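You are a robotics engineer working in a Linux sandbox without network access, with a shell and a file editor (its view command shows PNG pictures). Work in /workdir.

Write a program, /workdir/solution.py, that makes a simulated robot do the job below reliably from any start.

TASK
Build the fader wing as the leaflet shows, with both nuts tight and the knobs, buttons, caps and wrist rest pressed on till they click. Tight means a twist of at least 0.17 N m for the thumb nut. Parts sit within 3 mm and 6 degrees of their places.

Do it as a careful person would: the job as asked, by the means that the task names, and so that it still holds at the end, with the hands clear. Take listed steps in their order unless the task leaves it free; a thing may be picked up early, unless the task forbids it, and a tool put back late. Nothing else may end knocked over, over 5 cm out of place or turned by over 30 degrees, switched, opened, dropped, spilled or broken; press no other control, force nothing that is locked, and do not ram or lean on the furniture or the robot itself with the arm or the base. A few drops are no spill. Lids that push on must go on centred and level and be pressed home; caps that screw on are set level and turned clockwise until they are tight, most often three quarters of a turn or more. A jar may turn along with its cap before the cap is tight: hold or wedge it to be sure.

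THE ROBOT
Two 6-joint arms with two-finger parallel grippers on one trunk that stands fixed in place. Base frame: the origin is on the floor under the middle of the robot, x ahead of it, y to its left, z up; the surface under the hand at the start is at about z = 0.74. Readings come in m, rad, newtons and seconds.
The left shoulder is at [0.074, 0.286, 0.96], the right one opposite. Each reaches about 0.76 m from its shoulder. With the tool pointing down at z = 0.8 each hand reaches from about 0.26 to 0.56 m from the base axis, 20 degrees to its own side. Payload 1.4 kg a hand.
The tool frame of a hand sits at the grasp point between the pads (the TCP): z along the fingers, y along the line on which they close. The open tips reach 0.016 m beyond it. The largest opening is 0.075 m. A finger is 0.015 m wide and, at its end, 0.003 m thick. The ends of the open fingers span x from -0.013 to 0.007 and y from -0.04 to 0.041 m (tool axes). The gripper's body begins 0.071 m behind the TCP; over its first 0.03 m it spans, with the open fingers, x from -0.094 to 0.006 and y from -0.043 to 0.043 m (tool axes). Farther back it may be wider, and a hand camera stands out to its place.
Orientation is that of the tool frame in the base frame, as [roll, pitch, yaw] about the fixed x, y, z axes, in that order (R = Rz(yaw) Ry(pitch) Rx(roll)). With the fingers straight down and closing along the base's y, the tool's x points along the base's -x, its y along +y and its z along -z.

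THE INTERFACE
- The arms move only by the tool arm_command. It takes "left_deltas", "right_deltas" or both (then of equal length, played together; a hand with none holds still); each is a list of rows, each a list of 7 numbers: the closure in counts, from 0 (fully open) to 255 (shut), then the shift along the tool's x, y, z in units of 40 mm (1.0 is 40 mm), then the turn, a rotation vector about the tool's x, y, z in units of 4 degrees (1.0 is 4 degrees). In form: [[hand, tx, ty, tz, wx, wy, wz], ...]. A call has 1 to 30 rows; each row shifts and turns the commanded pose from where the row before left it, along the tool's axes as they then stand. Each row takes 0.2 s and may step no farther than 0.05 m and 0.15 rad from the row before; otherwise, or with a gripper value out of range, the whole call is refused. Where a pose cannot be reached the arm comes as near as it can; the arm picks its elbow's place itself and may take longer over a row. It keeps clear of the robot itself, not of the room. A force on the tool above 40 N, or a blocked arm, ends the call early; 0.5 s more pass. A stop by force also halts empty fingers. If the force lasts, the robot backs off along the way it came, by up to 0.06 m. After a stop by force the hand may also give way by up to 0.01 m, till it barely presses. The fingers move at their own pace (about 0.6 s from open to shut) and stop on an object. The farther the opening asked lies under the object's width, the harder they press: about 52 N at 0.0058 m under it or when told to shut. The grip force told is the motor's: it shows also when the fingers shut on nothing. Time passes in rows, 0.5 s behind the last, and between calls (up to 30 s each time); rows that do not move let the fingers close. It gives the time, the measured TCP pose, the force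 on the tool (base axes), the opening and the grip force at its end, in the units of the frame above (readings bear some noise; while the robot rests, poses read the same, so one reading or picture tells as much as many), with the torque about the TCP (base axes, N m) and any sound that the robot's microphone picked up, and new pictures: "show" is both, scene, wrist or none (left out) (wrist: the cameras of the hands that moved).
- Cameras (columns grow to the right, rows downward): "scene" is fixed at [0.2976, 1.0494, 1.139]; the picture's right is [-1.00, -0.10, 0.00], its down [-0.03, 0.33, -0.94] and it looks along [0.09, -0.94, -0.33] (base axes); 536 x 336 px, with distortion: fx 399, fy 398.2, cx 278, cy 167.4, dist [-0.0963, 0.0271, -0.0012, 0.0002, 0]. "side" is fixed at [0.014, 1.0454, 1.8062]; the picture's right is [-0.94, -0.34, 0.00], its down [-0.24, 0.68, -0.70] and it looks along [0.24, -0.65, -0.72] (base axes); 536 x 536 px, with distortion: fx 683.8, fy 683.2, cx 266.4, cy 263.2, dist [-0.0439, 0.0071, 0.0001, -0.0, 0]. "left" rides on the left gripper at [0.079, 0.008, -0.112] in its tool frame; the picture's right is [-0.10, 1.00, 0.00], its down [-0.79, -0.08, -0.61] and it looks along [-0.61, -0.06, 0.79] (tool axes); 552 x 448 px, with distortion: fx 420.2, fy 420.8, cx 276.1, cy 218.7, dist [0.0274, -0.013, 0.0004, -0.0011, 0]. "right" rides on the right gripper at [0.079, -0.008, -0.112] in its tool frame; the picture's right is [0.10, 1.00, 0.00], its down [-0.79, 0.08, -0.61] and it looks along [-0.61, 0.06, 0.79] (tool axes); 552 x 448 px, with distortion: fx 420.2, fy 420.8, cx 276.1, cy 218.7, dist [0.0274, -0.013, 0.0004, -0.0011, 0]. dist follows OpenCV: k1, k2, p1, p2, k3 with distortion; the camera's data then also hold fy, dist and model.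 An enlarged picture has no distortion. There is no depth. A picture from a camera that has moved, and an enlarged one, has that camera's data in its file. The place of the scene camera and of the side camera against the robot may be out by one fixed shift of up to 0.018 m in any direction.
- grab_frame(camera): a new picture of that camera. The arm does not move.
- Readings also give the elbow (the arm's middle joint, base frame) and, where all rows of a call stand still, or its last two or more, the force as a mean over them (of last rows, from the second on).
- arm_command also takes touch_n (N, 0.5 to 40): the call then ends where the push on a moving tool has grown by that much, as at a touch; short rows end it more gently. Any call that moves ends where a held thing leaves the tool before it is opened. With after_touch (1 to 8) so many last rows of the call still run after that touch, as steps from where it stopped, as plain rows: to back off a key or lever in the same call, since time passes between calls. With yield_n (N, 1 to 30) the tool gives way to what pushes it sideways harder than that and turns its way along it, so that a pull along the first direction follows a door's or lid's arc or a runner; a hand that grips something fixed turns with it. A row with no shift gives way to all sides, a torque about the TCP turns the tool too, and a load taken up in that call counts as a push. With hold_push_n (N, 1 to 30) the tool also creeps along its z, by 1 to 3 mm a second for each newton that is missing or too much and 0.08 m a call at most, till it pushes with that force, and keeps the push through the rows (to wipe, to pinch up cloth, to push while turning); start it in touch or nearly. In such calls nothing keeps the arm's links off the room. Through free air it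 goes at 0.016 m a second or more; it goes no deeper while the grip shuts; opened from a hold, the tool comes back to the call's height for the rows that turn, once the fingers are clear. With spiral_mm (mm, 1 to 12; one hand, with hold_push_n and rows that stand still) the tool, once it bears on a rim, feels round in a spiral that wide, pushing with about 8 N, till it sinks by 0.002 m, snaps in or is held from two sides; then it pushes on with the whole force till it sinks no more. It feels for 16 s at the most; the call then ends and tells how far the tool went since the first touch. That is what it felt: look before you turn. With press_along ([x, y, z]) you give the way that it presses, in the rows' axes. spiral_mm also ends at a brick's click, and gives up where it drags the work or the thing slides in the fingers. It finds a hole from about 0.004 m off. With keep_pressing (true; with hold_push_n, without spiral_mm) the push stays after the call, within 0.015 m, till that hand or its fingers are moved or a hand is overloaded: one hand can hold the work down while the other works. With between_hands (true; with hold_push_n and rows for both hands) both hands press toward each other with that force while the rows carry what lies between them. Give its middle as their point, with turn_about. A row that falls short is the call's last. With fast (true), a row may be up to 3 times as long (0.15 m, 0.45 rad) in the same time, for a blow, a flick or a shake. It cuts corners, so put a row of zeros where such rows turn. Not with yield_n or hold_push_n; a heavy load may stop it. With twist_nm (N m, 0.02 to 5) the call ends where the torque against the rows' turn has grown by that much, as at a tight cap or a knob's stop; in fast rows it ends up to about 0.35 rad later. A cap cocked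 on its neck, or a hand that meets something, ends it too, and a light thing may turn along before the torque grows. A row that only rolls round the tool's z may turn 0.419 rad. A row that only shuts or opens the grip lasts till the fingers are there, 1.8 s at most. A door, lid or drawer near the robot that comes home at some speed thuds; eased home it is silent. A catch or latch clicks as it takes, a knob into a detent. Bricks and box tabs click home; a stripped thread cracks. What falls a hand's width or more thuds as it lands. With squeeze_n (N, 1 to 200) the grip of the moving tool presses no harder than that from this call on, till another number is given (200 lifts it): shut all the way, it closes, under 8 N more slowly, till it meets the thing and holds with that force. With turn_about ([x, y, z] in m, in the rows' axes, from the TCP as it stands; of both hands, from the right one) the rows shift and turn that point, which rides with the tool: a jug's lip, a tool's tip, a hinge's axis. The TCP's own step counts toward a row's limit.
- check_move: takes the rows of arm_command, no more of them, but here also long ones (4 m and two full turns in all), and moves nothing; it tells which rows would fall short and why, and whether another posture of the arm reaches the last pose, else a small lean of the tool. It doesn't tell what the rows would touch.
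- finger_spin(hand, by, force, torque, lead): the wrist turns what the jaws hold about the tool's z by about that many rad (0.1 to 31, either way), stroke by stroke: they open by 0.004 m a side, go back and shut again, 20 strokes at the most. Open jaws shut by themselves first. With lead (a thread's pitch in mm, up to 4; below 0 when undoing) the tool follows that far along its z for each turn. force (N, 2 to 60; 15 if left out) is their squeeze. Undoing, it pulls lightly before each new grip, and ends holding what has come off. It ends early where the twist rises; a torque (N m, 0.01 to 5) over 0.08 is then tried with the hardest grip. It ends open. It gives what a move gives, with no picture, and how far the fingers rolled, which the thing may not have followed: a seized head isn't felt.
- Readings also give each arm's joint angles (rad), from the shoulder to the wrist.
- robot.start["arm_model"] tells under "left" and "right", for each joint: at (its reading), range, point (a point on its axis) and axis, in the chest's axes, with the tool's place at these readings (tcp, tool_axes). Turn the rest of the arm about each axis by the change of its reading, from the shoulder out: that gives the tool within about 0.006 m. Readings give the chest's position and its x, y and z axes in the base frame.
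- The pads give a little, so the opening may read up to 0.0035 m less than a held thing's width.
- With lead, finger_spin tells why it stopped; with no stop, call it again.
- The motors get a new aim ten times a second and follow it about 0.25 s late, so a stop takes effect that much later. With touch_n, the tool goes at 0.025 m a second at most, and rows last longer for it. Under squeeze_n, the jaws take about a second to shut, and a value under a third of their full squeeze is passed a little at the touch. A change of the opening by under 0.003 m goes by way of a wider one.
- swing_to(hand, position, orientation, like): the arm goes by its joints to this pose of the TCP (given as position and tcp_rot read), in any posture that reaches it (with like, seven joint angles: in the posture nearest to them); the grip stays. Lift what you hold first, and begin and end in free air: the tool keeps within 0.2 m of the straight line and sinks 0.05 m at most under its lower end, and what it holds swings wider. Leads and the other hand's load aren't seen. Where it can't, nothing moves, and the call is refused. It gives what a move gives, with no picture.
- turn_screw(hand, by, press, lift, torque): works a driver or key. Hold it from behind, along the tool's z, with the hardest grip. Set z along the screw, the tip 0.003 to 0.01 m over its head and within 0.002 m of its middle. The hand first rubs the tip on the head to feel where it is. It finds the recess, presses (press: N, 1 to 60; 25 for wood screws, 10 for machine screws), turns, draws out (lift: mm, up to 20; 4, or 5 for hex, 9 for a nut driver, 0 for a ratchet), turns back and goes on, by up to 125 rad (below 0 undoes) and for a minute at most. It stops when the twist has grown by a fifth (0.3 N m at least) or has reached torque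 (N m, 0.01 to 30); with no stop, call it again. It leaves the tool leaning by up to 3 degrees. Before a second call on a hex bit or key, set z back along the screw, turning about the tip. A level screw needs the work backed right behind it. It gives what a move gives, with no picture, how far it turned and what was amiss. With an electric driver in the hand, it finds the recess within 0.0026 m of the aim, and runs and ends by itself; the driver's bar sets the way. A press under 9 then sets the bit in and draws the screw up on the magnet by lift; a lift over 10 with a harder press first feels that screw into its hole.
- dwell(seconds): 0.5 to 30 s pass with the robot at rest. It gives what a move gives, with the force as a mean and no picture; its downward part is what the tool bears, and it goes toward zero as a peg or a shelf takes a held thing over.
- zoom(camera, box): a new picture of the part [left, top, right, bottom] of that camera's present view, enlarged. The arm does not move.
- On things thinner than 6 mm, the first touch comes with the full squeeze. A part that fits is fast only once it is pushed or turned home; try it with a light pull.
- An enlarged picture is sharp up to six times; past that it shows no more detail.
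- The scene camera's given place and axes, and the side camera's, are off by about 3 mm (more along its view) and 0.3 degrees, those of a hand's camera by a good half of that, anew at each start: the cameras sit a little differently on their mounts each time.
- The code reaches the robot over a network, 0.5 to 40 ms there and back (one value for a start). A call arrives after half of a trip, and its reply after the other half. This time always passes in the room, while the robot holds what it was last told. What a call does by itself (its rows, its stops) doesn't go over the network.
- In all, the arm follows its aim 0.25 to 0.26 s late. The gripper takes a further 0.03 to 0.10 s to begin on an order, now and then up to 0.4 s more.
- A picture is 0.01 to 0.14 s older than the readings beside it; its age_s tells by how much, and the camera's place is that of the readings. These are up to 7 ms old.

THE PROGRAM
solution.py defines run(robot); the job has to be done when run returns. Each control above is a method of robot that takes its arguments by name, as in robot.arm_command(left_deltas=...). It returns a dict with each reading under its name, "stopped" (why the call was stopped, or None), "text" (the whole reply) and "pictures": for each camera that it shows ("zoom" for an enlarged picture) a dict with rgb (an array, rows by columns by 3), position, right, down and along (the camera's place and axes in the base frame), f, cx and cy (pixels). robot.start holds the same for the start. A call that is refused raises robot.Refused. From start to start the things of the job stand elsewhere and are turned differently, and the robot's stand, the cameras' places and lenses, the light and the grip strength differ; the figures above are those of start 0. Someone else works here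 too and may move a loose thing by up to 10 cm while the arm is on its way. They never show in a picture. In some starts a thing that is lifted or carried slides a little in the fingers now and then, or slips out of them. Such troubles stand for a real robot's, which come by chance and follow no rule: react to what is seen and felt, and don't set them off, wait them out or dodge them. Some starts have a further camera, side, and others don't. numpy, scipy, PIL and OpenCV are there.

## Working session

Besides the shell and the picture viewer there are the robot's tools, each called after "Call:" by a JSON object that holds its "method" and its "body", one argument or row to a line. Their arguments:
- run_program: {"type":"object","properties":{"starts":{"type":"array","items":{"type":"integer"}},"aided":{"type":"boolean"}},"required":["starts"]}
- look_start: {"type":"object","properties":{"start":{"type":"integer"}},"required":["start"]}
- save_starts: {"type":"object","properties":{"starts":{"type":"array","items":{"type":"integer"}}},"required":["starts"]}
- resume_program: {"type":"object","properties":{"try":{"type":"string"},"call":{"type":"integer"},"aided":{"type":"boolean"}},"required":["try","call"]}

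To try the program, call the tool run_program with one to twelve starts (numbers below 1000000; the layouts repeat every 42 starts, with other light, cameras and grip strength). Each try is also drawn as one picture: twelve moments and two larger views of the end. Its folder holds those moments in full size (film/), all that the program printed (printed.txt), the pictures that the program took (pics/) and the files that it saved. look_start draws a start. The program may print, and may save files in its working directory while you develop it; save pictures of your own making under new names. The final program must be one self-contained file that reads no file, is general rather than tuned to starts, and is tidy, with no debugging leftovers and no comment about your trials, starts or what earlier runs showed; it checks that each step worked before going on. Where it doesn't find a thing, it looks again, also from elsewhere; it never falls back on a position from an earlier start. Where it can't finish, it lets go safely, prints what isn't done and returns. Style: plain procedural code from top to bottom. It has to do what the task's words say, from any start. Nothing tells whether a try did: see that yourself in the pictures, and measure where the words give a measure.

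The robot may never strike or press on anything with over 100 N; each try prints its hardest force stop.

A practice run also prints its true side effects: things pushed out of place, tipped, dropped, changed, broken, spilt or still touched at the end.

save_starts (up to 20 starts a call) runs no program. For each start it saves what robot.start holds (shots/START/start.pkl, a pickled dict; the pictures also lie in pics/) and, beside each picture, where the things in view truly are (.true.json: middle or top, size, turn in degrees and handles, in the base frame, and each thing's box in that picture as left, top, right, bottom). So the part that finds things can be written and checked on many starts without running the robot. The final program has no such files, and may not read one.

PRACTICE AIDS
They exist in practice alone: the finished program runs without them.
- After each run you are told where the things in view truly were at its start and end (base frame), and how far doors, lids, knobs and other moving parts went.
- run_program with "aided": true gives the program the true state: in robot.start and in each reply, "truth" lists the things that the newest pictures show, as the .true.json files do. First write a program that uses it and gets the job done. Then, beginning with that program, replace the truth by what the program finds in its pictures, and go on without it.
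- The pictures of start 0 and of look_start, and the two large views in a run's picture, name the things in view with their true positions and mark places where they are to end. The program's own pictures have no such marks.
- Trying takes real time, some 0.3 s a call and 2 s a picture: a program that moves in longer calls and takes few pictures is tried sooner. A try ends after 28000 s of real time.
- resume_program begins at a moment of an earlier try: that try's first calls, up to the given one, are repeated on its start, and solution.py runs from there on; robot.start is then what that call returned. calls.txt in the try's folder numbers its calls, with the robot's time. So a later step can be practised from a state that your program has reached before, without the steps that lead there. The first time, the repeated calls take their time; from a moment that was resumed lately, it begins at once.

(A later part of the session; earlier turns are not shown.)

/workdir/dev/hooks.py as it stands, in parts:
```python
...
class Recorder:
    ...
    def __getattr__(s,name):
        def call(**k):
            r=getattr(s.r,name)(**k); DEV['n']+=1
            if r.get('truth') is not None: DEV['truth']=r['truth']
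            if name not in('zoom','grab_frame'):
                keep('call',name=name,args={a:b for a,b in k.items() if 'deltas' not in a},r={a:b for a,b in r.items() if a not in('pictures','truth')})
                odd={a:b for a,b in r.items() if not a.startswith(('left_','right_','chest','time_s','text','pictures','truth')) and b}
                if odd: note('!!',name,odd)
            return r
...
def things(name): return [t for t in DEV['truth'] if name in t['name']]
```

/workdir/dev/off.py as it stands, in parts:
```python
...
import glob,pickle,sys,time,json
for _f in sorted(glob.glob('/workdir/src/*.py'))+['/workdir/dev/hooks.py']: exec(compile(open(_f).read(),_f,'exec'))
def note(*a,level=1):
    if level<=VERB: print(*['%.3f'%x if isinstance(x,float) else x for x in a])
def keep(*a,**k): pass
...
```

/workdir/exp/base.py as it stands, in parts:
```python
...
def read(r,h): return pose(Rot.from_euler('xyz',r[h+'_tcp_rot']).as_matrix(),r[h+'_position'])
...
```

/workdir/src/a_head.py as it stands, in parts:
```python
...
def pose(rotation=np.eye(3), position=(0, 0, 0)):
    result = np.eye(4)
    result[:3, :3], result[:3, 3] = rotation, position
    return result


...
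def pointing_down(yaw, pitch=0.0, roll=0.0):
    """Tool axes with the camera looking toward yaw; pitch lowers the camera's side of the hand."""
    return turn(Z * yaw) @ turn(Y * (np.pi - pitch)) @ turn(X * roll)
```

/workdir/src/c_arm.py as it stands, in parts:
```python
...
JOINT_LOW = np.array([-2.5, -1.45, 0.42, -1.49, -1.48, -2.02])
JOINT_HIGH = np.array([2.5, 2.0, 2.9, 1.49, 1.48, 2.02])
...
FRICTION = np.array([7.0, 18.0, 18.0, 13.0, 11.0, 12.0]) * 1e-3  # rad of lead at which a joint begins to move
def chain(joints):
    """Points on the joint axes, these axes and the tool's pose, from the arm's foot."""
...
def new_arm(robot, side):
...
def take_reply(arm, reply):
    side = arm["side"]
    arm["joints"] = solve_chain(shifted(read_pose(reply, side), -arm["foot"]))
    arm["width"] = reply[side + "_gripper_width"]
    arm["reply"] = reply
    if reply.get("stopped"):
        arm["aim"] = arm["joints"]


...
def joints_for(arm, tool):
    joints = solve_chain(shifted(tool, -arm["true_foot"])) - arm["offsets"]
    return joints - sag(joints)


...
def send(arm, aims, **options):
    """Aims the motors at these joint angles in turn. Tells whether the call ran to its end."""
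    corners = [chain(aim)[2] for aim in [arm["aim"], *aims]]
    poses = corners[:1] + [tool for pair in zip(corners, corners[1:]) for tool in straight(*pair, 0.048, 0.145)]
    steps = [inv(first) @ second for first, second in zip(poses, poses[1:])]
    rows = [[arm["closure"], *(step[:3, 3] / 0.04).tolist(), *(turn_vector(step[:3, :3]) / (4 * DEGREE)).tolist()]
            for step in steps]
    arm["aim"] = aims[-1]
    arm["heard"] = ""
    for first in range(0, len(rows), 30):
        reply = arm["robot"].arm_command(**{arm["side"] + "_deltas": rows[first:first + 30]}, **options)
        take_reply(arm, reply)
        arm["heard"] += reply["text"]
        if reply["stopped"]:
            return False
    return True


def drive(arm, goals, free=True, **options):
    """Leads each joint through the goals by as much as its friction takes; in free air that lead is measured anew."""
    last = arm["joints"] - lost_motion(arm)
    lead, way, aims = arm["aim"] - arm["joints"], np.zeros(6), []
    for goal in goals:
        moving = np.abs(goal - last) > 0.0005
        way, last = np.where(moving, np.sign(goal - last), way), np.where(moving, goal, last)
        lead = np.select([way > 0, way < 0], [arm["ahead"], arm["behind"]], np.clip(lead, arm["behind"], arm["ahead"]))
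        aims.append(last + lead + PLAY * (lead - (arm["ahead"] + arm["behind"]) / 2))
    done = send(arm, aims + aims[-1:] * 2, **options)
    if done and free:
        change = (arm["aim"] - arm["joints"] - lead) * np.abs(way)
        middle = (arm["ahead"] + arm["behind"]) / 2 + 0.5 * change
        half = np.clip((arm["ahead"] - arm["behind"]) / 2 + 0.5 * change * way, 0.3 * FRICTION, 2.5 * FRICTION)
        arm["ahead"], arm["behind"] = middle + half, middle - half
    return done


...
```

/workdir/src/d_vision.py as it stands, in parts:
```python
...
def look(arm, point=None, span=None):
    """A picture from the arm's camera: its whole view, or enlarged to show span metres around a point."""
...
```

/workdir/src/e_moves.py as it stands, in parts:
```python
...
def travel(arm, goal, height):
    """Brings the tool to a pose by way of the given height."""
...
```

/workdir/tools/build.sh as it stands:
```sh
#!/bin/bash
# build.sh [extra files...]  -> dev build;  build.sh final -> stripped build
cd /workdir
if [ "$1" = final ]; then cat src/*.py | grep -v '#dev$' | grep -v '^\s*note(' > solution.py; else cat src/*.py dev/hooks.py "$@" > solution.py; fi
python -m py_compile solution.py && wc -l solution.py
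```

```bash
cd /workdir && cat runs/011*/log.txt
```

```text
[1] !! arm_command {"right joints allow a turn about the tool's z of": [2.269, -2.094]}
[2] !! arm_command {"left joints allow a turn about the tool's z of": [2.094, -2.269]}
    .. [3] sighting 0.832 [-19.1   5.7 -13.1  -0.2  79.9  25.8]
    .. [3] fit_arm left 1 [-20.8 -38.6   7.  -43.6 -23.8   8. ] [-6.7 -0.3 -0.3] [-0.1 -0.4  0.1 -0.3  0.1  0.2] 0.065
[4] !! arm_command {"left joints allow a turn about the tool's z of": [3.84, -0.349]}
    .. [5] sighting 0.848 [-0.5 -1.4  1.1  4.9 11.9  0.5]
    .. [5] fit_arm left 2 [  0.3 -29.   -0.9 -49.4 -22.1  29.8] [-12.2  -4.6  -0.3] [ 0.1 -0.2  0.1  1.7 -1.7 -1.2] 0.209
[6] !! arm_command {"left joints allow a turn about the tool's z of": [2.443, -1.745]}
    .. [7] sighting 0.920 [-1.  -0.5 -0.   2.3  3.4 -1.8]
    .. [7] fit_arm left 3 [  9.5 -29.5  -2.  -46.8 -20.5  38.8] [-12.3  -7.4  -1. ] [ 0.3 -0.2 -0.1  0.6 -1.2 -0.8] 0.249
[8] !! arm_command {"left joints allow a turn about the tool's z of": [2.094, -2.269]}
    .. [9] sighting 0.884 [ 0.2 -0.4 -0.2  6.1  0.5  1. ]
    .. [9] fit_arm left 4 [  3.2 -29.8  -1.2 -48.3 -20.   32.5] [-11.8  -5.   -1. ] [ 0.4 -0.4 -0.3  0.2 -1.6 -1.2] 0.376
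[10] !! arm_command {"left joints allow a turn about the tool's z of": [1.745, -2.443]}
    .. [11] sighting 0.877 [-0.2 -1.3  1.2 -1.4 11.1 -4.2]
    .. [11] fit_arm left 5 [ -2.3 -32.1   1.5 -52.3 -19.9  25.5] [-11.8  -2.4  -0.5] [-0.2 -0.7  0.4  2.3 -0.5 -0.1] 0.742
[12] !! arm_command {"left joints allow a turn about the tool's z of": [0.524, -3.84]}
    .. [13] sighting 0.855 [-0.4  0.3  0.1 -2.2 -1.5  3.2]
    .. [13] fit_arm left 6 [ -1.4 -31.3  -0.2 -50.9 -19.8  27. ] [-11.8  -2.8  -0.6] [-0.1 -0.8  0.4  1.9 -0.4 -0.1] 0.711
[14] !! arm_command {"left joints allow a turn about the tool's z of": [0.349, -3.84]}
    .. [15] sighting 0.842 [-1.2  0.4 -1.   8.4 -0.9 -1.5]
    .. [15] fit_arm left 7 [  0.9 -29.4  -0.9 -50.6 -17.6  28.7] [-11.7  -3.1  -0.5] [-0.2 -1.1 -0.1  0.4  0.8  0.9] 0.774
[16] !! arm_command {"left joints allow a turn about the tool's z of": [2.094, -2.094]}
    .. [17] sighting 0.863 [ 0.7 -0.6  0.3 -2.1 -0.2 -2.3]
    .. [17] fit_arm left 8 [  1.2 -28.6  -0.9 -51.2 -17.5  28.7] [-11.8  -3.2  -0.2] [-0.2 -1.2 -0.   0.4  0.9  1.1] 0.757
[18] !! arm_command {"left joints allow a turn about the tool's z of": [2.094, -2.094]}
[19] !! arm_command {"left joints allow a turn about the tool's z of": [2.094, -2.094]}
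    .. [19] home_in [  2.7  -3.3 -17. ] [-8.8 -9.4 -3.5] [ 7. 18. 18. 13. 11. 12.] [ -7. -18. -18. -13. -11. -12.]
[20] !! arm_command {"left joints allow a turn about the tool's z of": [2.094, -2.094]}
    .. [20] home_in [2.9 1.9 1.7] [-0.9 -8.9  3.5] [ 7.  15.6 11.7 13.  12.5 12. ] [ -2.2 -18.  -18.  -12.7 -11.   -9.7]
[21] !! arm_command {"left joints allow a turn about the tool's z of": [2.094, -2.094]}
    .. [21] home_in [ 0.3 -0.9  1.7] [4.6 1.1 0.5] [ 3.1 15.6 11.7 13.   8.   6.9] [ -2.2 -20.7 -21.4 -12.7 -11.   -9.7]
[22] !! arm_command {"left joints allow a turn about the tool's z of": [2.094, -2.094]}
    .. [22] home_in [-2.1 -0.9 -0.1] [-1.5  3.   2.1] [ 3.1 15.6 11.7 12.6  8.   6.9] [ -3.3 -24.1 -14.  -12.7  -9.8 -13.1]
[23] !! arm_command {"left joints allow a turn about the tool's z of": [2.094, -2.094]}
    .. [23] home_in [ 0.7 -0.4 -0.8] [ 1.1 -2.8 -2.2] [ 3.1 15.6 12.7 12.6  7.2  6.9] [ -4.8 -22.7 -14.  -12.7  -9.8 -12.7]
[24] !! arm_command {"left joints allow a turn about the tool's z of": [2.094, -2.094]}
    .. [24] home_in [ 1.2 -0.6  0.5] [-0.2  0.2 -3.7] [ 3.1 17.5  6.6 12.6  7.2  6.9] [ -6.8 -22.7 -14.   -8.2  -9.6 -12.7]
[25] !! arm_command {"left joints allow a turn about the tool's z of": [2.094, -2.094]}
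[25] at [-1.9 -0.6 -0.7  0.3  3.8 -0.2] F [-3.9, 0.1, 0.5] M [-0.03, -0.07, 0.01] w 0.000 40.100 lead [ -5.6  18.4 -19.7  14.1  -9.3   8.2]
[26] !! arm_command {"left joints allow a turn about the tool's z of": [2.094, -2.094]}
[26] down [-0.9 -1.  -8.8 -1.1  3.1 -1.8] F [0.5, 0.6, 6.1] M [0.02, -0.01, 0.01] w 0.000 40.200 lead [  4.8  26.8   7.6 -20.4   6.4   8.8]
[27] !! arm_command {"left joints allow a turn about the tool's z of": [2.094, -2.094]}
[27] F0 [0.6 0.  0.1 1.3 0.4 1.1] F [1.3, -0.4, -0.5] M [0.03, 0.01, 0.01] w 0.000 40.100 lead [ 1.  -2.6 -2.4 -0.6  0.6 -0. ]
[29] !! arm_command {"left joints allow a turn about the tool's z of": [2.094, -2.094]}
[29] F5 [0.7 0.2 0.1 1.4 0.4 1.2] F [-0.3, 0.3, 4.6] M [-0.05, -0.1, -0.01] w 0.000 39.800 lead [  0.7  14.5   6.4 -22.1   2.2  -0.3]
[31] !! arm_command {"left joints allow a turn about the tool's z of": [2.094, -2.094]}
[31] F10 [ 0.8  0.4  0.1 -1.6 -0.4  1.7] F [0.0, 1.1, 9.4] M [0.03, -0.08, -0.01] w 0.000 39.600 lead [ -0.7  32.7  15.  -44.6   0.8  -1.8]
[33] !! arm_command {"left joints allow a turn about the tool's z of": [2.094, -2.094]}
[33] F20 [ 0.5  0.3 -0.3  1.9 -1.4  1.2] F [0.9, -0.2, 19.4] M [0.04, -0.15, 0.0] w 0.000 40.600 lead [  0.6  69.6  29.8 -86.1   5.8  -0.2]
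[35] !! arm_command {"left joints allow a turn about the tool's z of": [2.094, -2.094]}
[35] F30 [ 0.2 -0.2 -0.7 -1.1  3.5  0.1] F [-0.6, 0.9, 27.8] M [0.02, -0.31, 0.04] w 0.000 39.600 lead [   0.8  102.3   51.4 -134.9    7.    -1.4]
[37] !! arm_command {"left joints allow a turn about the tool's z of": [2.094, -2.094]}
[37] F0 [0.5 0.1 0.  0.2 0.3 1.2] F [2.2, -0.2, -0.6] M [0.0, 0.07, -0.03] w 0.000 39.800 lead [ 0.5 -2.7 -2.9 -0.1 -0.3 -0.5]
[39] !! arm_command {"left joints allow a turn about the tool's z of": [2.094, -2.094]}
[40] !! arm_command {"left joints allow a turn about the tool's z of": [2.967, -1.222]}
    .. [40] home_in [  1.6  -0.9 -21.4] [-10.2  -5.5  -1.8] [ 3.1 18.4  6.6  8.5  7.2  8.4] [ -5.6 -25.1 -11.5  -8.2  -9.6 -12.7]
[41] !! arm_command {"left joints allow a turn about the tool's z of": [2.967, -1.222]}
    .. [41] home_in [ 0.9 -1.8 -2.5] [-8.5 -3.8 -0.4] [ 3.1 24.   7.9  8.5 15.5  7.8] [ -5.6 -25.1 -11.5 -11.1  -9.6 -12.7]
[42] !! arm_command {"left joints allow a turn about the tool's z of": [2.967, -1.222]}
    .. [42] home_in [-0.5  1.7  0.7] [ 5.7 -0.8 -3.8] [ 3.1 21.6  8.8  8.5 12.1  7.8] [ -4.1 -25.1 -11.5 -13.5  -9.6  -7.3]
[43] !! arm_command {"left joints allow a turn about the tool's z of": [2.967, -1.222]}
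    .. [43] home_in [0.4 0.9 2.1] [-0.2 -3.3 -3.9] [ 4.2 21.6  2.9  8.5 12.1 12.8] [ -4.1 -26.4 -11.5  -8.1  -7.2  -7.3]
[44] !! arm_command {"left joints allow a turn about the tool's z of": [2.967, -1.222]}
    .. [44] home_in [-0.1  0.3  0.7] [-0.5 -0.2  0.2] [ 4.8 21.6  2.9 11.4 12.6 13.4] [ -4.1 -26.9 -13.1  -8.1  -7.2  -7.3]
[45] !! arm_command {"left joints allow a turn about the tool's z of": [2.967, -1.222]}
    .. [45] home_in [-0.5  0.1 -0.2] [-2.8  1.9  0.3] [ 5.8 21.6  2.9 16.1 13.2 14.2] [ -4.1 -26.9 -16.7  -8.1  -7.2  -7.3]
[46] !! arm_command {"left joints allow a turn about the tool's z of": [2.967, -1.222]}
[46] at [ 0.1 -0.5  0.5  1.4 -1.5 -2.7] F [-3.2, -3.8, 0.3] M [0.05, -0.02, 0.01] w 0.000 40.000 lead [  6.6  25.5 -21.8  19.9  13.1  12.5]
[47] !! arm_command {"left joints allow a turn about the tool's z of": [2.967, -1.222]}
[47] down [ 0.4  0.5 -7.5  3.1 -5.2 -1.7] F [-0.2, 0.0, 4.5] M [0.0, 0.05, -0.05] w 0.000 40.200 lead [  5.9  36.7   1.2 -10.6  11.9  -9.2]
[48] !! arm_command {"left joints allow a turn about the tool's z of": [2.967, -1.222]}
[48] F0 [-0.1  0.6 -0.5 -0.6 -2.7  0.8] F [2.0, 1.6, -0.8] M [0.03, 0.01, -0.01] w 0.000 40.200 lead [ 1.4 -0.2 -9.9  7.3  1.7  0.8]
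[50] !! arm_command {"left joints allow a turn about the tool's z of": [2.967, -1.222]}
[50] F5 [-3.8  0.5 -7.8  1.1 15.9  0.8] F [-0.9, -1.4, 0.1] M [0.0, 0.03, 0.02] w 0.000 39.800 lead [ 1.1 12.3 -1.4 -0.9 -0.   0.9]
[52] !! arm_command {"left joints allow a turn about the tool's z of": [2.967, -1.222]}
[52] F10 [-3.6 -0.2 -8.8  2.3 19.  -2. ] F [0.8, 1.2, 7.1] M [0.11, 0.0, 0.03] w 0.000 40.200 lead [  3.   36.7  10.6 -14.1 -12.2   0.7]
[54] !! arm_command {"left joints allow a turn about the tool's z of": [2.967, -1.222]}
[54] F20 [-4.9  0.2 -9.7  2.4 20.8  0.7] F [-1.1, 0.0, 16.5] M [0.2, -0.06, -0.05] w 0.000 40.100 lead [  1.4  90.9  31.4 -40.6 -41.6   1. ]
[56] !! arm_command {"left joints allow a turn about the tool's z of": [2.967, -1.222]}
[56] F30 [ -7.1  -1.4 -11.6  -4.7  30.5   0.3] F [0.7, 1.2, 25.9] M [0.22, -0.14, 0.03] w 0.000 40.000 lead [  1.2 139.5  57.4 -75.9 -73.7   0.3]
[58] !! arm_command {"left joints allow a turn about the tool's z of": [2.967, -1.222]}
[58] F0 [-3.2 -0.1 -8.7 -2.6 17.4 -2. ] F [0.9, 1.1, -2.1] M [0.03, 0.05, -0.03] w 0.000 39.900 lead [  2.2 -19.   -6.4   7.4  13.3  -0.7]
[60] !! arm_command {"left joints allow a turn about the tool's z of": [2.967, -1.222]}
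[61] !! arm_command {"left joints allow a turn about the tool's z of": [2.967, -1.222]}
[61] margin -0.186
[62] !! arm_command {'left hand out of reach, approached as far as the arm can': 'row 19 (row 19: joint 4 at its end (1 is at the shoulder); short by 0.009 m and 0.017 rad)', "left joints allow a turn about the tool's z of": [0.0, -1.396]}
[63] !! arm_command {"left joints allow a turn about the tool's z of": [0.0, -1.396]}
    .. [63] home_in [ -44.9 -201.7  -56.1] [   2.6    8.  -491.5] [ 6.6 25.5  2.9 13.4 16.5 12.5] [ -0.6 -26.3 -22.7  -8.1  -7.2  -6.5]
[64] !! arm_command {'left hand out of reach, approached as far as the arm can': 'row 5 (row 5: joint 4 at its end (1 is at the shoulder); short by 0.011 m and 0.017 rad)', "left joints allow a turn about the tool's z of": [0.0, -1.222]}
    .. [64] home_in [ -13.5 -384.8 -102.8] [ -15.3    7.7 -913.6] [-390.4  290.  -232.5   29.3   32.3   77.5] [-425.4  200.  -322.5   21.5   -7.2   17.5]
[65] !! arm_command {'left hand out of reach, approached as far as the arm can': 'row 2 (row 2: joint 4 at its end (1 is at the shoulder); short by 0.012 m and 0.017 rad)', "left joints allow a turn about the tool's z of": [0.0, -1.222]}
[66] !! arm_command {"left joints allow a turn about the tool's z of": [2.793, -1.222]}
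    .. [66] home_in [ -13.7 -342.  -113.3] [   0.9   61.8 -815.5] [-757.3  594.9 -583.6  102.8   46.   120.6] [-792.3  504.9 -673.6   95.    -7.2   60.6]
[67] !! arm_command {'left hand out of reach, approached as far as the arm can': 'row 3 (row 3: joint 4 at its end (1 is at the shoulder); short by 0.011 m and 0.017 rad)', "left joints allow a turn about the tool's z of": [0.0, -1.222]}
[68] !! arm_command {"left joints allow a turn about the tool's z of": [2.793, -1.396]}
    .. [68] home_in [  25.8 -348.3 -121.5] [  -2.2   66.1 -837.5] [-1139.6   996.9 -1081.2   226.6    55.4   159.4] [-1174.6   906.9 -1171.2   218.8     0.4    99.4]
[69] !! arm_command {'left hand out of reach, approached as far as the arm can': 'row 4 (row 4: joint 4 at its end (1 is at the shoulder); short by 0.032 m and 0.087 rad)', "left joints allow a turn about the tool's z of": [0.175, -1.222]}
[70] !! arm_command {"left joints allow a turn about the tool's z of": [2.967, -1.222]}
    .. [70] home_in [ 105.2 -367.9 -140. ] [   8.3   19.6 -978.5] [-1582.3  1533.5 -1743.7   357.3    51.9   208.4] [-1617.3  1443.5 -1833.7   349.5     0.4   148.4]
[71] !! arm_command {'left hand out of reach, approached as far as the arm can': 'row 4 (row 4: joint 4 at its end (1 is at the shoulder); short by 0.035 m and 0.087 rad)', "left joints allow a turn about the tool's z of": [0.175, -1.222]}
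[72] !! arm_command {"left joints allow a turn about the tool's z of": [3.142, -1.222]}
    .. [72] home_in [ 222.3 -289.  -191.6] [  92.4    2.2 -948.3] [-1968.8  2321.8 -2580.7   410.    -11.4   299.3] [-2003.8  2231.8 -2670.7   402.2   -18.    239.3]
[73] !! arm_command {'left hand out of reach, approached as far as the arm can': 'row 2 (row 2: joint 4 at its end (1 is at the shoulder); short by 0.031 m and 0.07 rad)', "left joints allow a turn about the tool's z of": [2.094, -0.349]}
[74] !! arm_command {'left hand out of reach, approached as far as the arm can': 'row 4 (row 4: joint 4 at its end (1 is at the shoulder); short by 0.013 m and 0.017 rad)', "left joints allow a turn about the tool's z of": [2.094, -0.175]}
[75] fader 0.000 [0. 0. 0. 0. 0. 0.]
[76] !! arm_command {"left joints allow a turn about the tool's z of": [2.967, -1.222]}
[77] !! arm_command {'left hand out of reach, approached as far as the arm can': 'row 14 (row 14: joint 4 at its end (1 is at the shoulder); short by 0.017 m and 0.017 rad)', "left joints allow a turn about the tool's z of": [1.571, -0.175]}
    .. [77] home_in [ 272.  -288.8 -229.2] [  24.8  -12.8 -669.8] [-2784.9  3989.5 -4266.7   428.2   -47.5   306.6] [-2819.9  3899.5 -4356.7   397.3  -102.5   293.9]
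[78] !! arm_command {"left joints allow a turn about the tool's z of": [2.793, -1.571]}
[79] !! arm_command {'left hand out of reach, approached as far as the arm can': 'row 12 (row 12: joint 4 at its end (1 is at the shoulder); short by 0.005 m and 0.0 rad)', "left joints allow a turn about the tool's z of": [1.047, -0.349]}
    .. [79] home_in [ 248.5 -315.3 -239.4] [ -22.4   22.3 -473. ] [-3160.7  4828.3 -5091.6   428.2   -47.5   167.1] [-3195.7  4738.3 -5181.6   374.5   -80.4   159.9]
[80] !! arm_command {'left hand out of reach, approached as far as the arm can': "row 4 (row 4: the arm would meet the robot's body; short by 0.034 m and 0.035 rad)", "left joints allow a turn about the tool's z of": [0.175, -1.222]}
[81] !! arm_command {'left hand out of reach, approached as far as the arm can': 'row 15 (row 15: joint 4 at its end (1 is at the shoulder); short by 0.005 m and 0.0 rad)', "left joints allow a turn about the tool's z of": [1.571, -0.698]}
    .. [81] home_in [ 188.2 -296.5 -223.8] [  -9.6  -86.5 -470.9] [-3489.5  5516.4 -5817.4   420.7   -49.7    76.4] [-3524.5  5426.4 -5907.4   355.7   -80.4    69.2]
[82] !! arm_command {'left hand out of reach, approached as far as the arm can': "row 4 (row 4: the arm would meet the robot's body; short by 0.017 m and 0.017 rad)", "left joints allow a turn about the tool's z of": [1.571, 0.0]}
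[83] !! arm_command {"left joints allow a turn about the tool's z of": [2.793, -1.571]}
    .. [83] home_in [ 161.8 -254.1 -175.3] [  12.2 -163.7 -415.6] [-3752.9  6118.7 -6548.9   434.8   -63.     21.9] [-3787.9  6028.7 -6638.9   427.   -118.     14.7]
[84] !! arm_command {'left hand out of reach, approached as far as the arm can': 'row 3 (row 3: joint 4 at its end (1 is at the shoulder); short by 0.021 m and 0.035 rad)', "left joints allow a turn about the tool's z of": [1.222, -0.175]}
[85] !! arm_command {"left joints allow a turn about the tool's z of": [2.793, -1.571]}
    .. [85] home_in [ 224.5 -250.3 -171.5] [  52.8 -171.3 -451.9] [-4020.9  6838.  -7426.1   507.3  -110.2   -20.5] [-4055.9  6748.  -7516.1   499.5  -165.2   -27.7]
[86] !! arm_command {'left hand out of reach, approached as far as the arm can': 'row 2 (row 2: joint 4 at its end (1 is at the shoulder); short by 0.023 m and 0.035 rad)', "left joints allow a turn about the tool's z of": [1.222, -0.175]}
[87] !! arm_command {'left hand out of reach, approached as far as the arm can': "row 9 (row 9: the arm would meet the robot's body; short by 0.012 m and 0.0 rad)", "left joints allow a turn about the tool's z of": [1.92, -0.524]}
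    .. [87] home_in [ 323.7 -253.7 -178.1] [  77.1 -146.1 -443.3] [-4299.3  7768.5 -8457.4   533.9  -164.4   -77.5] [-4334.3  7678.5 -8547.4   526.1  -219.4   -84.7]
[88] !! arm_command {'left hand out of reach, approached as far as the arm can': 'row 1 (row 1: joint 4 at its end (1 is at the shoulder); short by 0.012 m and 0.017 rad)', "left joints allow a turn about the tool's z of": [1.396, 0.0]}
[89] !! arm_command {'left hand out of reach, approached as far as the arm can': "row 2 (row 2: the arm would meet the robot's body; short by 0.009 m and 0.017 rad)", "left joints allow a turn about the tool's z of": [1.571, -0.175]}
[90] !! arm_command {"left joints allow a turn about the tool's z of": [1.571, -0.175]}
[90] gripped [-320.6  269.2  197.3  -83.8  173.4  477.3] F [2.1, 0.0, 1.8] M [-0.01, 0.01, 0.05] w 0.000 40.100 lead [ -5007.9   9593.5 -10521.6    493.7   -324.7   -275.6]
[90] time_s: 185.2
left_position: [0.152, 0.2717, 0.9751]
left_tcp_rot: [-3.13, -0.263, -2.599]
left_ft_force: [2.1, 0.0, 1.8]
left_mean force: [2.41, -0.41, 1.2]
left_moment: [-0.01, 0.01, 0.05]
left_gripper_width: 0.0
left_grip_force: 40.1
left_joint angles: [-0.108, -0.346, 0.0, 2.204, 1.517, 1.449, 0.422]
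left_elbow: [-0.0091, 0.2929, 1.2081]
right_position: [0.2792, -0.3333, 0.9513]
right_tcp_rot: [-3.133, 0.021, 3.141]
right_ft_force: [1.3, 0.1, 0.8]
right_mean force: [0.42, 0.0, 0.25]
right_moment: [0.03, 0.0, -0.01]
right_gripper_width: 0.0751
right_grip_force: 0.1
right_joint angles: [-0.122, -0.04, 0.0, 1.974, 1.183, 1.576, -0.122]
right_elbow: [0.0701, -0.3011, 1.2239]
left joints allow a turn about the tool's z of: [1.571, -0.175]
chest position: [0.0002, 0.0, 0.96]
chest axes: [[1.0, 0.0, 0.0], [0.0, 1.0, 0.0], [0.0, 0.0, 1.0]]
[91] !! arm_command {'left hand out of reach, approached as far as the arm can': 'row 4 (row 4: joint 4 at its end (1 is at the shoulder); short by 0.04 m and 0.035 rad)', "left joints allow a turn about the tool's z of": [1.222, -0.698]}
[92] !! arm_command {'left hand out of reach, approached as far as the arm can': 'row 3 (row 3: joint 4 at its end (1 is at the shoulder); short by 0.011 m and 0.017 rad)', "left joints allow a turn about the tool's z of": [1.047, -0.524]}
[93] held 0.000 [0. 0. 0. 0. 0. 0.]
[94] !! arm_command {'left hand out of reach, approached as far as the arm can': 'row 17 (row 17: joint 4 at its end (1 is at the shoulder); short by 0.019 m and 0.035 rad)', "left joints allow a turn about the tool's z of": [2.443, -1.745]}
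    .. [94] home_in [-250.3 -116.3  183. ] [-295.9 -501.1 -210.6] [ -5062.1   9281.8 -10194.9    535.9   -258.1   -307.6] [ -5097.1   9191.8 -10284.9    528.1   -313.1   -314.8]
[95] !! arm_command {"left joints allow a turn about the tool's z of": [2.618, -1.396]}
[96] !! arm_command {"left joints allow a turn about the tool's z of": [2.443, -1.745]}
    .. [96] home_in [-262.9 -123.8  197.6] [-333.1 -431.5 -217.5] [-4750.2  8556.1 -9741.9   656.4  -101.6   210. ] [-4785.2  8466.1 -9752.7   591.4  -156.6   150. ]
[97] !! arm_command {'stopped': 'stopped in row 18 (left hand): the force on the tool passed its limit at 40 N (the readings are from after the stop); the commanded pose is now the measured one', "left joints allow a turn about the tool's z of": [0.0, 0.0], 'stops so far': '1, the hardest at 40 N', 'stopped in row 18 (left hand)': 'the force on the tool passed its limit at 40 N (the readings are from after the stop); the commanded pose is now the measured one'}
[98] hover 0.000 0.000 [0. 0. 0. 0. 0. 0.] rel [ 107.9  180.9 -410.9  261.1  576.5  122.9]
    .. [98] home_in [-272.6  -66.3  219.8] [-264.  -572.  -125.7] [-4750.2  8556.1 -9741.9   656.4  -101.6   210. ] [-4785.2  8466.1 -9752.7   591.4  -156.6   150. ]
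[99] !! arm_command {'left hand out of reach, approached as far as the arm can': 'row 1 (row 1: joint 4 at its end (1 is at the shoulder); short by 0.039 m and 0.14 rad)', "left joints allow a turn about the tool's z of": [0.0, 0.0], 'stops so far': '1, the hardest at 40 N'}
[100] !! arm_command {'left hand out of reach, approached as far as the arm can': 'row 1 (row 1: joint 4 at its end (1 is at the shoulder); short by 0.016 m and 0.017 rad)', "left joints allow a turn about the tool's z of": [0.0, 0.0], 'stops so far': '1, the hardest at 40 N'}
    .. [100] home_in [-271.7  -61.8  219.3] [-258.2 -574.  -124. ] [-4369.2  7759.2 -9211.3   681.1    22.4   737.2] [-4404.2  7669.2 -9222.1   616.1   -32.6   677.2]
[101] !! arm_command {'left hand out of reach, approached as far as the arm can': 'row 1 (row 1: joint 4 at its end (1 is at the shoulder); short by 0.04 m and 0.017 rad)', "left joints allow a turn about the tool's z of": [0.0, 0.0], 'stops so far': '1, the hardest at 40 N'}
[102] !! arm_command {'left hand out of reach, approached as far as the arm can': 'row 1 (row 1: joint 4 at its end (1 is at the shoulder); short by 0.022 m and 0.017 rad)', "left joints allow a turn about the tool's z of": [0.0, 0.0], 'stops so far': '1, the hardest at 40 N'}
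    .. [102] home_in [-271.6  -61.7  219.3] [-255.4 -574.3 -124.1] [-3988.5  6962.1 -8680.4   705.5   145.4  1263.7] [-4023.5  6872.1 -8691.2   640.5    90.4  1203.7]
[103] !! arm_command {'left hand out of reach, approached as far as the arm can': 'row 1 (row 1: joint 4 at its end (1 is at the shoulder); short by 0.046 m and 0.035 rad)', "left joints allow a turn about the tool's z of": [0.0, 0.0], 'stops so far': '1, the hardest at 40 N'}
[104] !! arm_command {'left hand out of reach, approached as far as the arm can': 'row 1 (row 1: joint 4 at its end (1 is at the shoulder); short by 0.02 m and 0.017 rad)', "left joints allow a turn about the tool's z of": [0.0, 0.0], 'stops so far': '1, the hardest at 40 N'}
    .. [104] home_in [-271.6  -61.5  219.3] [-255.3 -574.3 -124.1] [-3607.7  6165.2 -8149.9   730.1   268.3  1790.4] [-3642.7  6075.2 -8160.7   665.1   213.3  1730.4]
[105] !! arm_command {'left hand out of reach, approached as far as the arm can': 'row 1 (row 1: joint 4 at its end (1 is at the shoulder); short by 0.043 m and 0.052 rad)', "left joints allow a turn about the tool's z of": [0.0, 0.0], 'stops so far': '1, the hardest at 40 N'}
[106] !! arm_command {'left hand out of reach, approached as far as the arm can': 'row 1 (row 1: joint 4 at its end (1 is at the shoulder); short by 0.018 m and 0.035 rad)', "left joints allow a turn about the tool's z of": [0.0, 0.0], 'stops so far': '1, the hardest at 40 N'}
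    .. [106] home_in [-271.7  -61.5  219.3] [-254.7 -574.5 -126. ] [-3227.1  5367.8 -7618.5   754.    390.7  2317.7] [-3262.1  5277.8 -7629.3   689.    335.7  2257.7]
[107] !! arm_command {'left hand out of reach, approached as far as the arm can': 'row 1 (row 1: joint 4 at its end (1 is at the shoulder); short by 0.045 m and 0.087 rad)', "left joints allow a turn about the tool's z of": [0.0, 0.0], 'stops so far': '1, the hardest at 40 N'}
[108] !! arm_command {'left hand out of reach, approached as far as the arm can': 'row 1 (row 1: joint 4 at its end (1 is at the shoulder); short by 0.016 m and 0.035 rad)', "left joints allow a turn about the tool's z of": [0.0, 0.0], 'stops so far': '1, the hardest at 40 N'}
    .. [108] home_in [-271.7  -61.3  219.3] [-253.2 -573.4 -126.7] [-2846.6  4571.  -7087.9   778.5   512.2  2844.7] [-2881.6  4481.  -7098.7   713.5   457.2  2784.7]
[109] !! arm_command {'left hand out of reach, approached as far as the arm can': 'row 1 (row 1: joint 4 at its end (1 is at the shoulder); short by 0.046 m and 0.105 rad)', "left joints allow a turn about the tool's z of": [0.0, 0.0], 'stops so far': '1, the hardest at 40 N'}
[110] !! arm_command {'left hand out of reach, approached as far as the arm can': 'row 1 (row 1: joint 4 at its end (1 is at the shoulder); short by 0.016 m and 0.052 rad)', "left joints allow a turn about the tool's z of": [0.0, 0.0], 'stops so far': '1, the hardest at 40 N'}
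[111] hover 0.000 0.000 [0. 0. 0. 0. 0. 0.] rel [ 109.3  175.4 -409.4  253.2  575.4  125.1]
[112] !! arm_command {'left hand out of reach, approached as far as the arm can': 'row 1 (row 1: joint 4 at its end (1 is at the shoulder); short by 0.04 m and 0.105 rad)', "left joints allow a turn about the tool's z of": [0.0, 0.0], 'stops so far': '1, the hardest at 40 N'}
[113] !! arm_command {"left joints allow a turn about the tool's z of": [0.0, 0.0], 'stops so far': '1, the hardest at 40 N'}
[114] !! arm_command {'left hand out of reach, approached as far as the arm can': 'row 30 (row 30: joint 4 at its end (1 is at the shoulder); short by 0.018 m and 0.07 rad)', "left joints allow a turn about the tool's z of": [0.0, 0.0], 'stops so far': '1, the hardest at 40 N'}
[115] !! arm_command {"left joints allow a turn about the tool's z of": [0.0, 0.0], 'stops so far': '1, the hardest at 40 N'}
[116] !! arm_command {'left hand out of reach, approached as far as the arm can': 'row 13 (row 13: joint 4 at its end (1 is at the shoulder); short by 0.003 m and 0.017 rad)', "left joints allow a turn about the tool's z of": [0.0, 0.0], 'stops so far': '1, the hardest at 40 N'}
[117] !! arm_command {'left hand out of reach, approached as far as the arm can': 'row 4 (row 4: joint 4 at its end (1 is at the shoulder); short by 0.003 m and 0.017 rad)', "left joints allow a turn about the tool's z of": [0.0, 0.0], 'stops so far': '1, the hardest at 40 N'}
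[118] !! arm_command {"left joints allow a turn about the tool's z of": [0.0, 0.0], 'stops so far': '1, the hardest at 40 N'}
[118] in [ 271.5   59.  -211.1  245.9  574.4  124.7] F [3.2, 1.8, -0.8] M [0.03, 0.02, 0.02] w 0.000 0.100 lead [-1702.   2090.8 -5474.8   815.6   869.7  4424.3]
[119] !! arm_command {'left hand out of reach, approached as far as the arm can': 'row 1 (row 1: joint 4 at its end (1 is at the shoulder); short by 0.046 m and 0.14 rad)', "left joints allow a turn about the tool's z of": [0.0, 0.0], 'stops so far': '1, the hardest at 40 N'}
[119] F4 [ 270.    59.8 -210.2  242.5  578.4  125.7] F [2.0, 1.6, -0.9] M [0.07, 0.06, -0.01] w 0.000 0.000 lead [-2483.4  3729.4 -6572.7   589.9   638.5  3312.2]
[120] {'name': 'motor fader', 'centre': [0.475, 0.005, 0.768], 'size': [0.016, 0.11, 0.037], 'yaw': -88.0, 'tilt': 0, 'foot_top_z': [0.749, 0.786]}
[121] !! arm_command {'left hand out of reach, approached as far as the arm can': 'row 1 (row 1: joint 4 at its end (1 is at the shoulder); short by 0.023 m and 0.087 rad)', "left joints allow a turn about the tool's z of": [0.0, 0.0], 'stops so far': '1, the hardest at 40 N'}
[121] F8 [ 269.9   59.8 -210.2  242.3  578.8  125.6] F [2.8, 1.0, -1.6] M [0.05, 0.06, 0.04] w 0.000 0.100 lead [-2483.4  3730.5 -6583.8   410.6   670.8  3282.6]
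[122] {'name': 'motor fader', 'centre': [0.475, 0.005, 0.768], 'size': [0.016, 0.11, 0.037], 'yaw': -88.0, 'tilt': 0, 'foot_top_z': [0.749, 0.786]}
[123] !! arm_command {'left hand out of reach, approached as far as the arm can': 'row 1 (row 1: joint 4 at its end (1 is at the shoulder); short by 0.027 m and 0.105 rad)', "left joints allow a turn about the tool's z of": [0.0, 0.0], 'stops so far': '1, the hardest at 40 N'}
[123] F15 [ 269.9   59.8 -210.2  242.4  578.8  125.6] F [3.0, 1.3, -0.8] M [0.02, 0.05, 0.0] w 0.000 0.000 lead [-2483.4  3732.4 -6603.4    96.7   727.3  3230.9]
[124] {'name': 'motor fader', 'centre': [0.475, 0.005, 0.768], 'size': [0.016, 0.11, 0.037], 'yaw': -88.0, 'tilt': 0, 'foot_top_z': [0.749, 0.786]}
[125] !! arm_command {'left hand out of reach, approached as far as the arm can': 'row 1 (row 1: joint 4 at its end (1 is at the shoulder); short by 0.033 m and 0.14 rad)', "left joints allow a turn about the tool's z of": [0.0, 0.0], 'stops so far': '1, the hardest at 40 N'}
[125] F0 [ 270.5   59.8 -210.8  242.5  576.1  127.9] F [3.5, 1.9, -0.2] M [0.06, 0.05, 0.02] w 0.000 0.100 lead [-2483.4  3727.8 -6561.4   769.6   606.3  3341.8]
[126] {'name': 'motor fader', 'centre': [0.475, 0.005, 0.768], 'size': [0.016, 0.11, 0.037], 'yaw': -88.0, 'tilt': 0, 'foot_top_z': [0.749, 0.786]}
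[127] !! arm_command {"left joints allow a turn about the tool's z of": [0.0, 0.0], 'stops so far': '1, the hardest at 40 N'}
[128] !! arm_command {'left hand out of reach, approached as far as the arm can': 'row 1 (row 1: joint 4 at its end (1 is at the shoulder); short by 0.022 m and 0.105 rad)', "left joints allow a turn about the tool's z of": [0.0, 0.0], 'stops so far': '1, the hardest at 40 N'}
[129] !! arm_command {'left hand out of reach, approached as far as the arm can': 'row 1 (row 1: joint 4 at its end (1 is at the shoulder); short by 0.013 m and 0.052 rad)', "left joints allow a turn about the tool's z of": [0.0, 0.0], 'stops so far': '1, the hardest at 40 N'}
[130] {'name': 'motor fader', 'centre': [0.475, 0.005, 0.768], 'size': [0.016, 0.11, 0.037], 'yaw': -88.0, 'tilt': 0, 'foot_top_z': [0.749, 0.786]}
```

```bash
cd /workdir
python - <<'EOF'
s=open('dev/hooks.py').read()
s=s.replace("('left_','right_','chest','time_s','text','pictures','truth')","('left_','right_','chest','time_s','text','pictures','truth','left joints','right joints','stops so','stopped in')")
s=s.replace("if odd: note('!!',name,odd)","if odd: note('!!',name,str(odd)[:330])")
open('dev/hooks.py','w').write(s)
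s=open('src/c_arm.py').read()
s=s.replace('''    corners = [chain(aim)''','''    aims = np.clip(aims, JOINT_LOW - 0.035, JOINT_HIGH + 0.035)
    corners = [chain(aim)''')
s=s.replace('''        if reply["stopped"]:
            return False
''','''        if reply["stopped"] or "out of reach" in reply["text"]:
            arm["aim"] = arm["joints"]
            return False
''').replace('''    if reply.get("stopped"):
        arm["aim"] = arm["joints"]
''','')
s=s.replace('middle = (arm["ahead"] + arm["behind"]) / 2 + 0.5 * change','middle = np.clip((arm["ahead"] + arm["behind"]) / 2 + 0.5 * change, -3 * FRICTION, 3 * FRICTION)')
open('src/c_arm.py','w').write(s)
s=open('dev/x1.py').read()
open('dev/x0.py','w').write(s[:s.index('def run')])
EOF
cat > dev/x2.py <<'EOF'
def run(robot):
    robot=Recorder(robot); arms={s:new_arm(robot,s) for s in('left','right')}; arm=arms['left']
    C=pose(position=[*things('chassis')[0]['centre'][:2],.749])
    T=pose(pointing_down(0),C[:3,3]+[0,0,.1]); travel(arm,T,.9); q=joints_for(arm,T); out=[]
    def go(tag,amps,pic=False):
        send(arm,[q+a*FRICTION*[1,1,-1,1,-1,1] for a in amps]); v=None
        if pic:
            v=look(arm,C[:3,3]+[-.02,0,.01],.12); v={k:v[k] for k in('n','joints')}
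        keep('step',what=tag,aim=arm['aim']-q,q=arm['joints']-q,v=v)
    go('init',[-1,-2,-3,-3,-3])
    for a in np.r_[np.arange(-2.75,1,.25),np.arange(1,-2.6,-.25)]: go('ramp',[a,a],True)
    for d in(2,4):
        go('step',[d]*2); go('wait',[d]*4); go('step',[-d]*2); go('wait',[-d]*4)
    for n in(4,8,16,28):
        go('slow%d'%n,list(np.linspace(-2,2,n))+[2]*2); go('slow%d'%n,list(np.linspace(2,-2,n))+[-2]*2)
EOF
tools/build.sh dev/x0.py dev/x2.py && python tools/dry.py 0
```

```text
615 solution.py
start 0 calls 48 rows 233 pics 30
```

Call:
{"method": "run_program", "body": {
  "starts": [0,13],
  "aided": true
}}

```text
start 0: the program ran to its end; ended at 74 s after 78 calls; force stops 0; side effects: none; picture: runs/012_start0/film.png
truly, at the start (base frame, m): fader wing chassis middle [0.39, 0.18, 0.775], turned -90.0 degrees; face plate middle [0.425, 0.45, 0.758], turned -90.0 degrees; motor fader middle [0.475, 0.005, 0.768], turned -88.0 degrees; motor fader middle [0.465, -0.279, 0.759], turned 71.0 degrees; motor fader middle [0.579, -0.201, 0.759], turned -175.0 degrees; motor fader middle [0.474, -0.147, 0.768], turned 93.0 degrees; wrist rest middle [0.238, 0.448, 0.759], turned 88.0 degrees; fader cap middle [0.203, -0.089, 0.747], turned 30.0 degrees; mute button middle [0.377, -0.288, 0.746], turned 91.0 degrees; green knob middle [0.542, 0.066, 0.758], turned 139.0 degrees; fader cap middle [0.486, -0.195, 0.756], turned -175.0 degrees; mute button middle [0.204, 0.151, 0.746], turned 92.0 degrees; red knob middle [0.199, -0.188, 0.749], turned 101.0 degrees; fader cap middle [0.375, -0.105, 0.756], turned -82.0 degrees; mute button middle [0.535, -0.057, 0.755], turned 6.0 degrees; blue knob middle [0.204, 0.043,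 0.749], turned 126.0 degrees
truly, at the end (base frame, m): fader wing chassis middle [0.39, 0.18, 0.775], turned -90.0 degrees; face plate middle [0.425, 0.45, 0.758], turned -90.0 degrees; motor fader middle [0.475, 0.005, 0.768], turned -88.0 degrees; motor fader middle [0.465, -0.279, 0.759], turned 71.0 degrees; motor fader middle [0.579, -0.201, 0.759], turned -175.0 degrees; motor fader middle [0.474, -0.147, 0.768], turned 93.0 degrees; wrist rest middle [0.238, 0.448, 0.759], turned 88.0 degrees; fader cap middle [0.203, -0.089, 0.747], turned 30.0 degrees; mute button middle [0.377, -0.288, 0.746], turned 91.0 degrees; green knob middle [0.542, 0.066, 0.758], turned 139.0 degrees; fader cap middle [0.486, -0.195, 0.756], turned -175.0 degrees; mute button middle [0.204, 0.151, 0.746], turned 92.0 degrees; red knob middle [0.199, -0.188, 0.749], turned 101.0 degrees; fader cap middle [0.375, -0.105, 0.756], turned -82.0 degrees; mute button middle [0.535, -0.057, 0.755], turned 6.0 degrees; blue knob middle [0.204, 0.043, 0.749], turned 126.0 degrees

start 13: the program ran to its end; ended at 75 s after 78 calls; force stops 0; side effects: none; picture: runs/012_start13/film.png
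truly, at the start (base frame, m): fader wing chassis middle [0.44, 0.28, 0.775], turned -90.0 degrees; face plate middle [0.474, 0.55, 0.758], turned -90.0 degrees; motor fader middle [0.525, 0.105, 0.768], turned -88.0 degrees; motor fader middle [0.525, 0.05, 0.768], turned -93.0 degrees; motor fader middle [0.479, -0.102, 0.768], turned -83.0 degrees; motor fader middle [0.554, -0.059, 0.768], turned -83.0 degrees; wrist rest middle [0.321, 0.55, 0.759], turned -90.0 degrees; fader cap middle [0.675, 0.02, 0.747], turned 77.0 degrees; mute button middle [0.479, -0.163, 0.746], turned -163.0 degrees; green knob middle [0.261, 0.14, 0.749], turned 110.0 degrees; fader cap middle [0.25, -0.08, 0.747], turned 51.0 degrees; mute button middle [0.26, -0.027, 0.746], turned 174.0 degrees; red knob middle [0.405, -0.195, 0.749], turned -149.0 degrees; fader cap middle [0.365, -0.201, 0.747], turned -113.0 degrees; mute button middle [0.263, 0.056, 0.746], turned -133.0 degrees; blue knob middle [0.271, 0.272, 0.749], turned -113.0 degrees
truly, at the end (base frame, m): fader wing chassis middle [0.44, 0.28, 0.775], turned -90.0 degrees; face plate middle [0.474, 0.55, 0.758], turned -90.0 degrees; motor fader middle [0.525, 0.105, 0.768], turned -88.0 degrees; motor fader middle [0.525, 0.05, 0.768], turned -93.0 degrees; motor fader middle [0.479, -0.102, 0.768], turned -83.0 degrees; motor fader middle [0.554, -0.059, 0.768], turned -83.0 degrees; wrist rest middle [0.321, 0.55, 0.759], turned -90.0 degrees; fader cap middle [0.675, 0.02, 0.747], turned 77.0 degrees; mute button middle [0.479, -0.163, 0.746], turned -163.0 degrees; green knob middle [0.261, 0.14, 0.749], turned 110.0 degrees; fader cap middle [0.25, -0.08, 0.747], turned 51.0 degrees; mute button middle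 [0.26, -0.027, 0.746], turned 174.0 degrees; red knob middle [0.405, -0.195, 0.749], turned -149.0 degrees; fader cap middle [0.365, -0.201, 0.747], turned -113.0 degrees; mute button middle [0.263, 0.056, 0.746], turned -133.0 degrees; blue knob middle [0.271, 0.272, 0.749], turned -113.0 degrees
```

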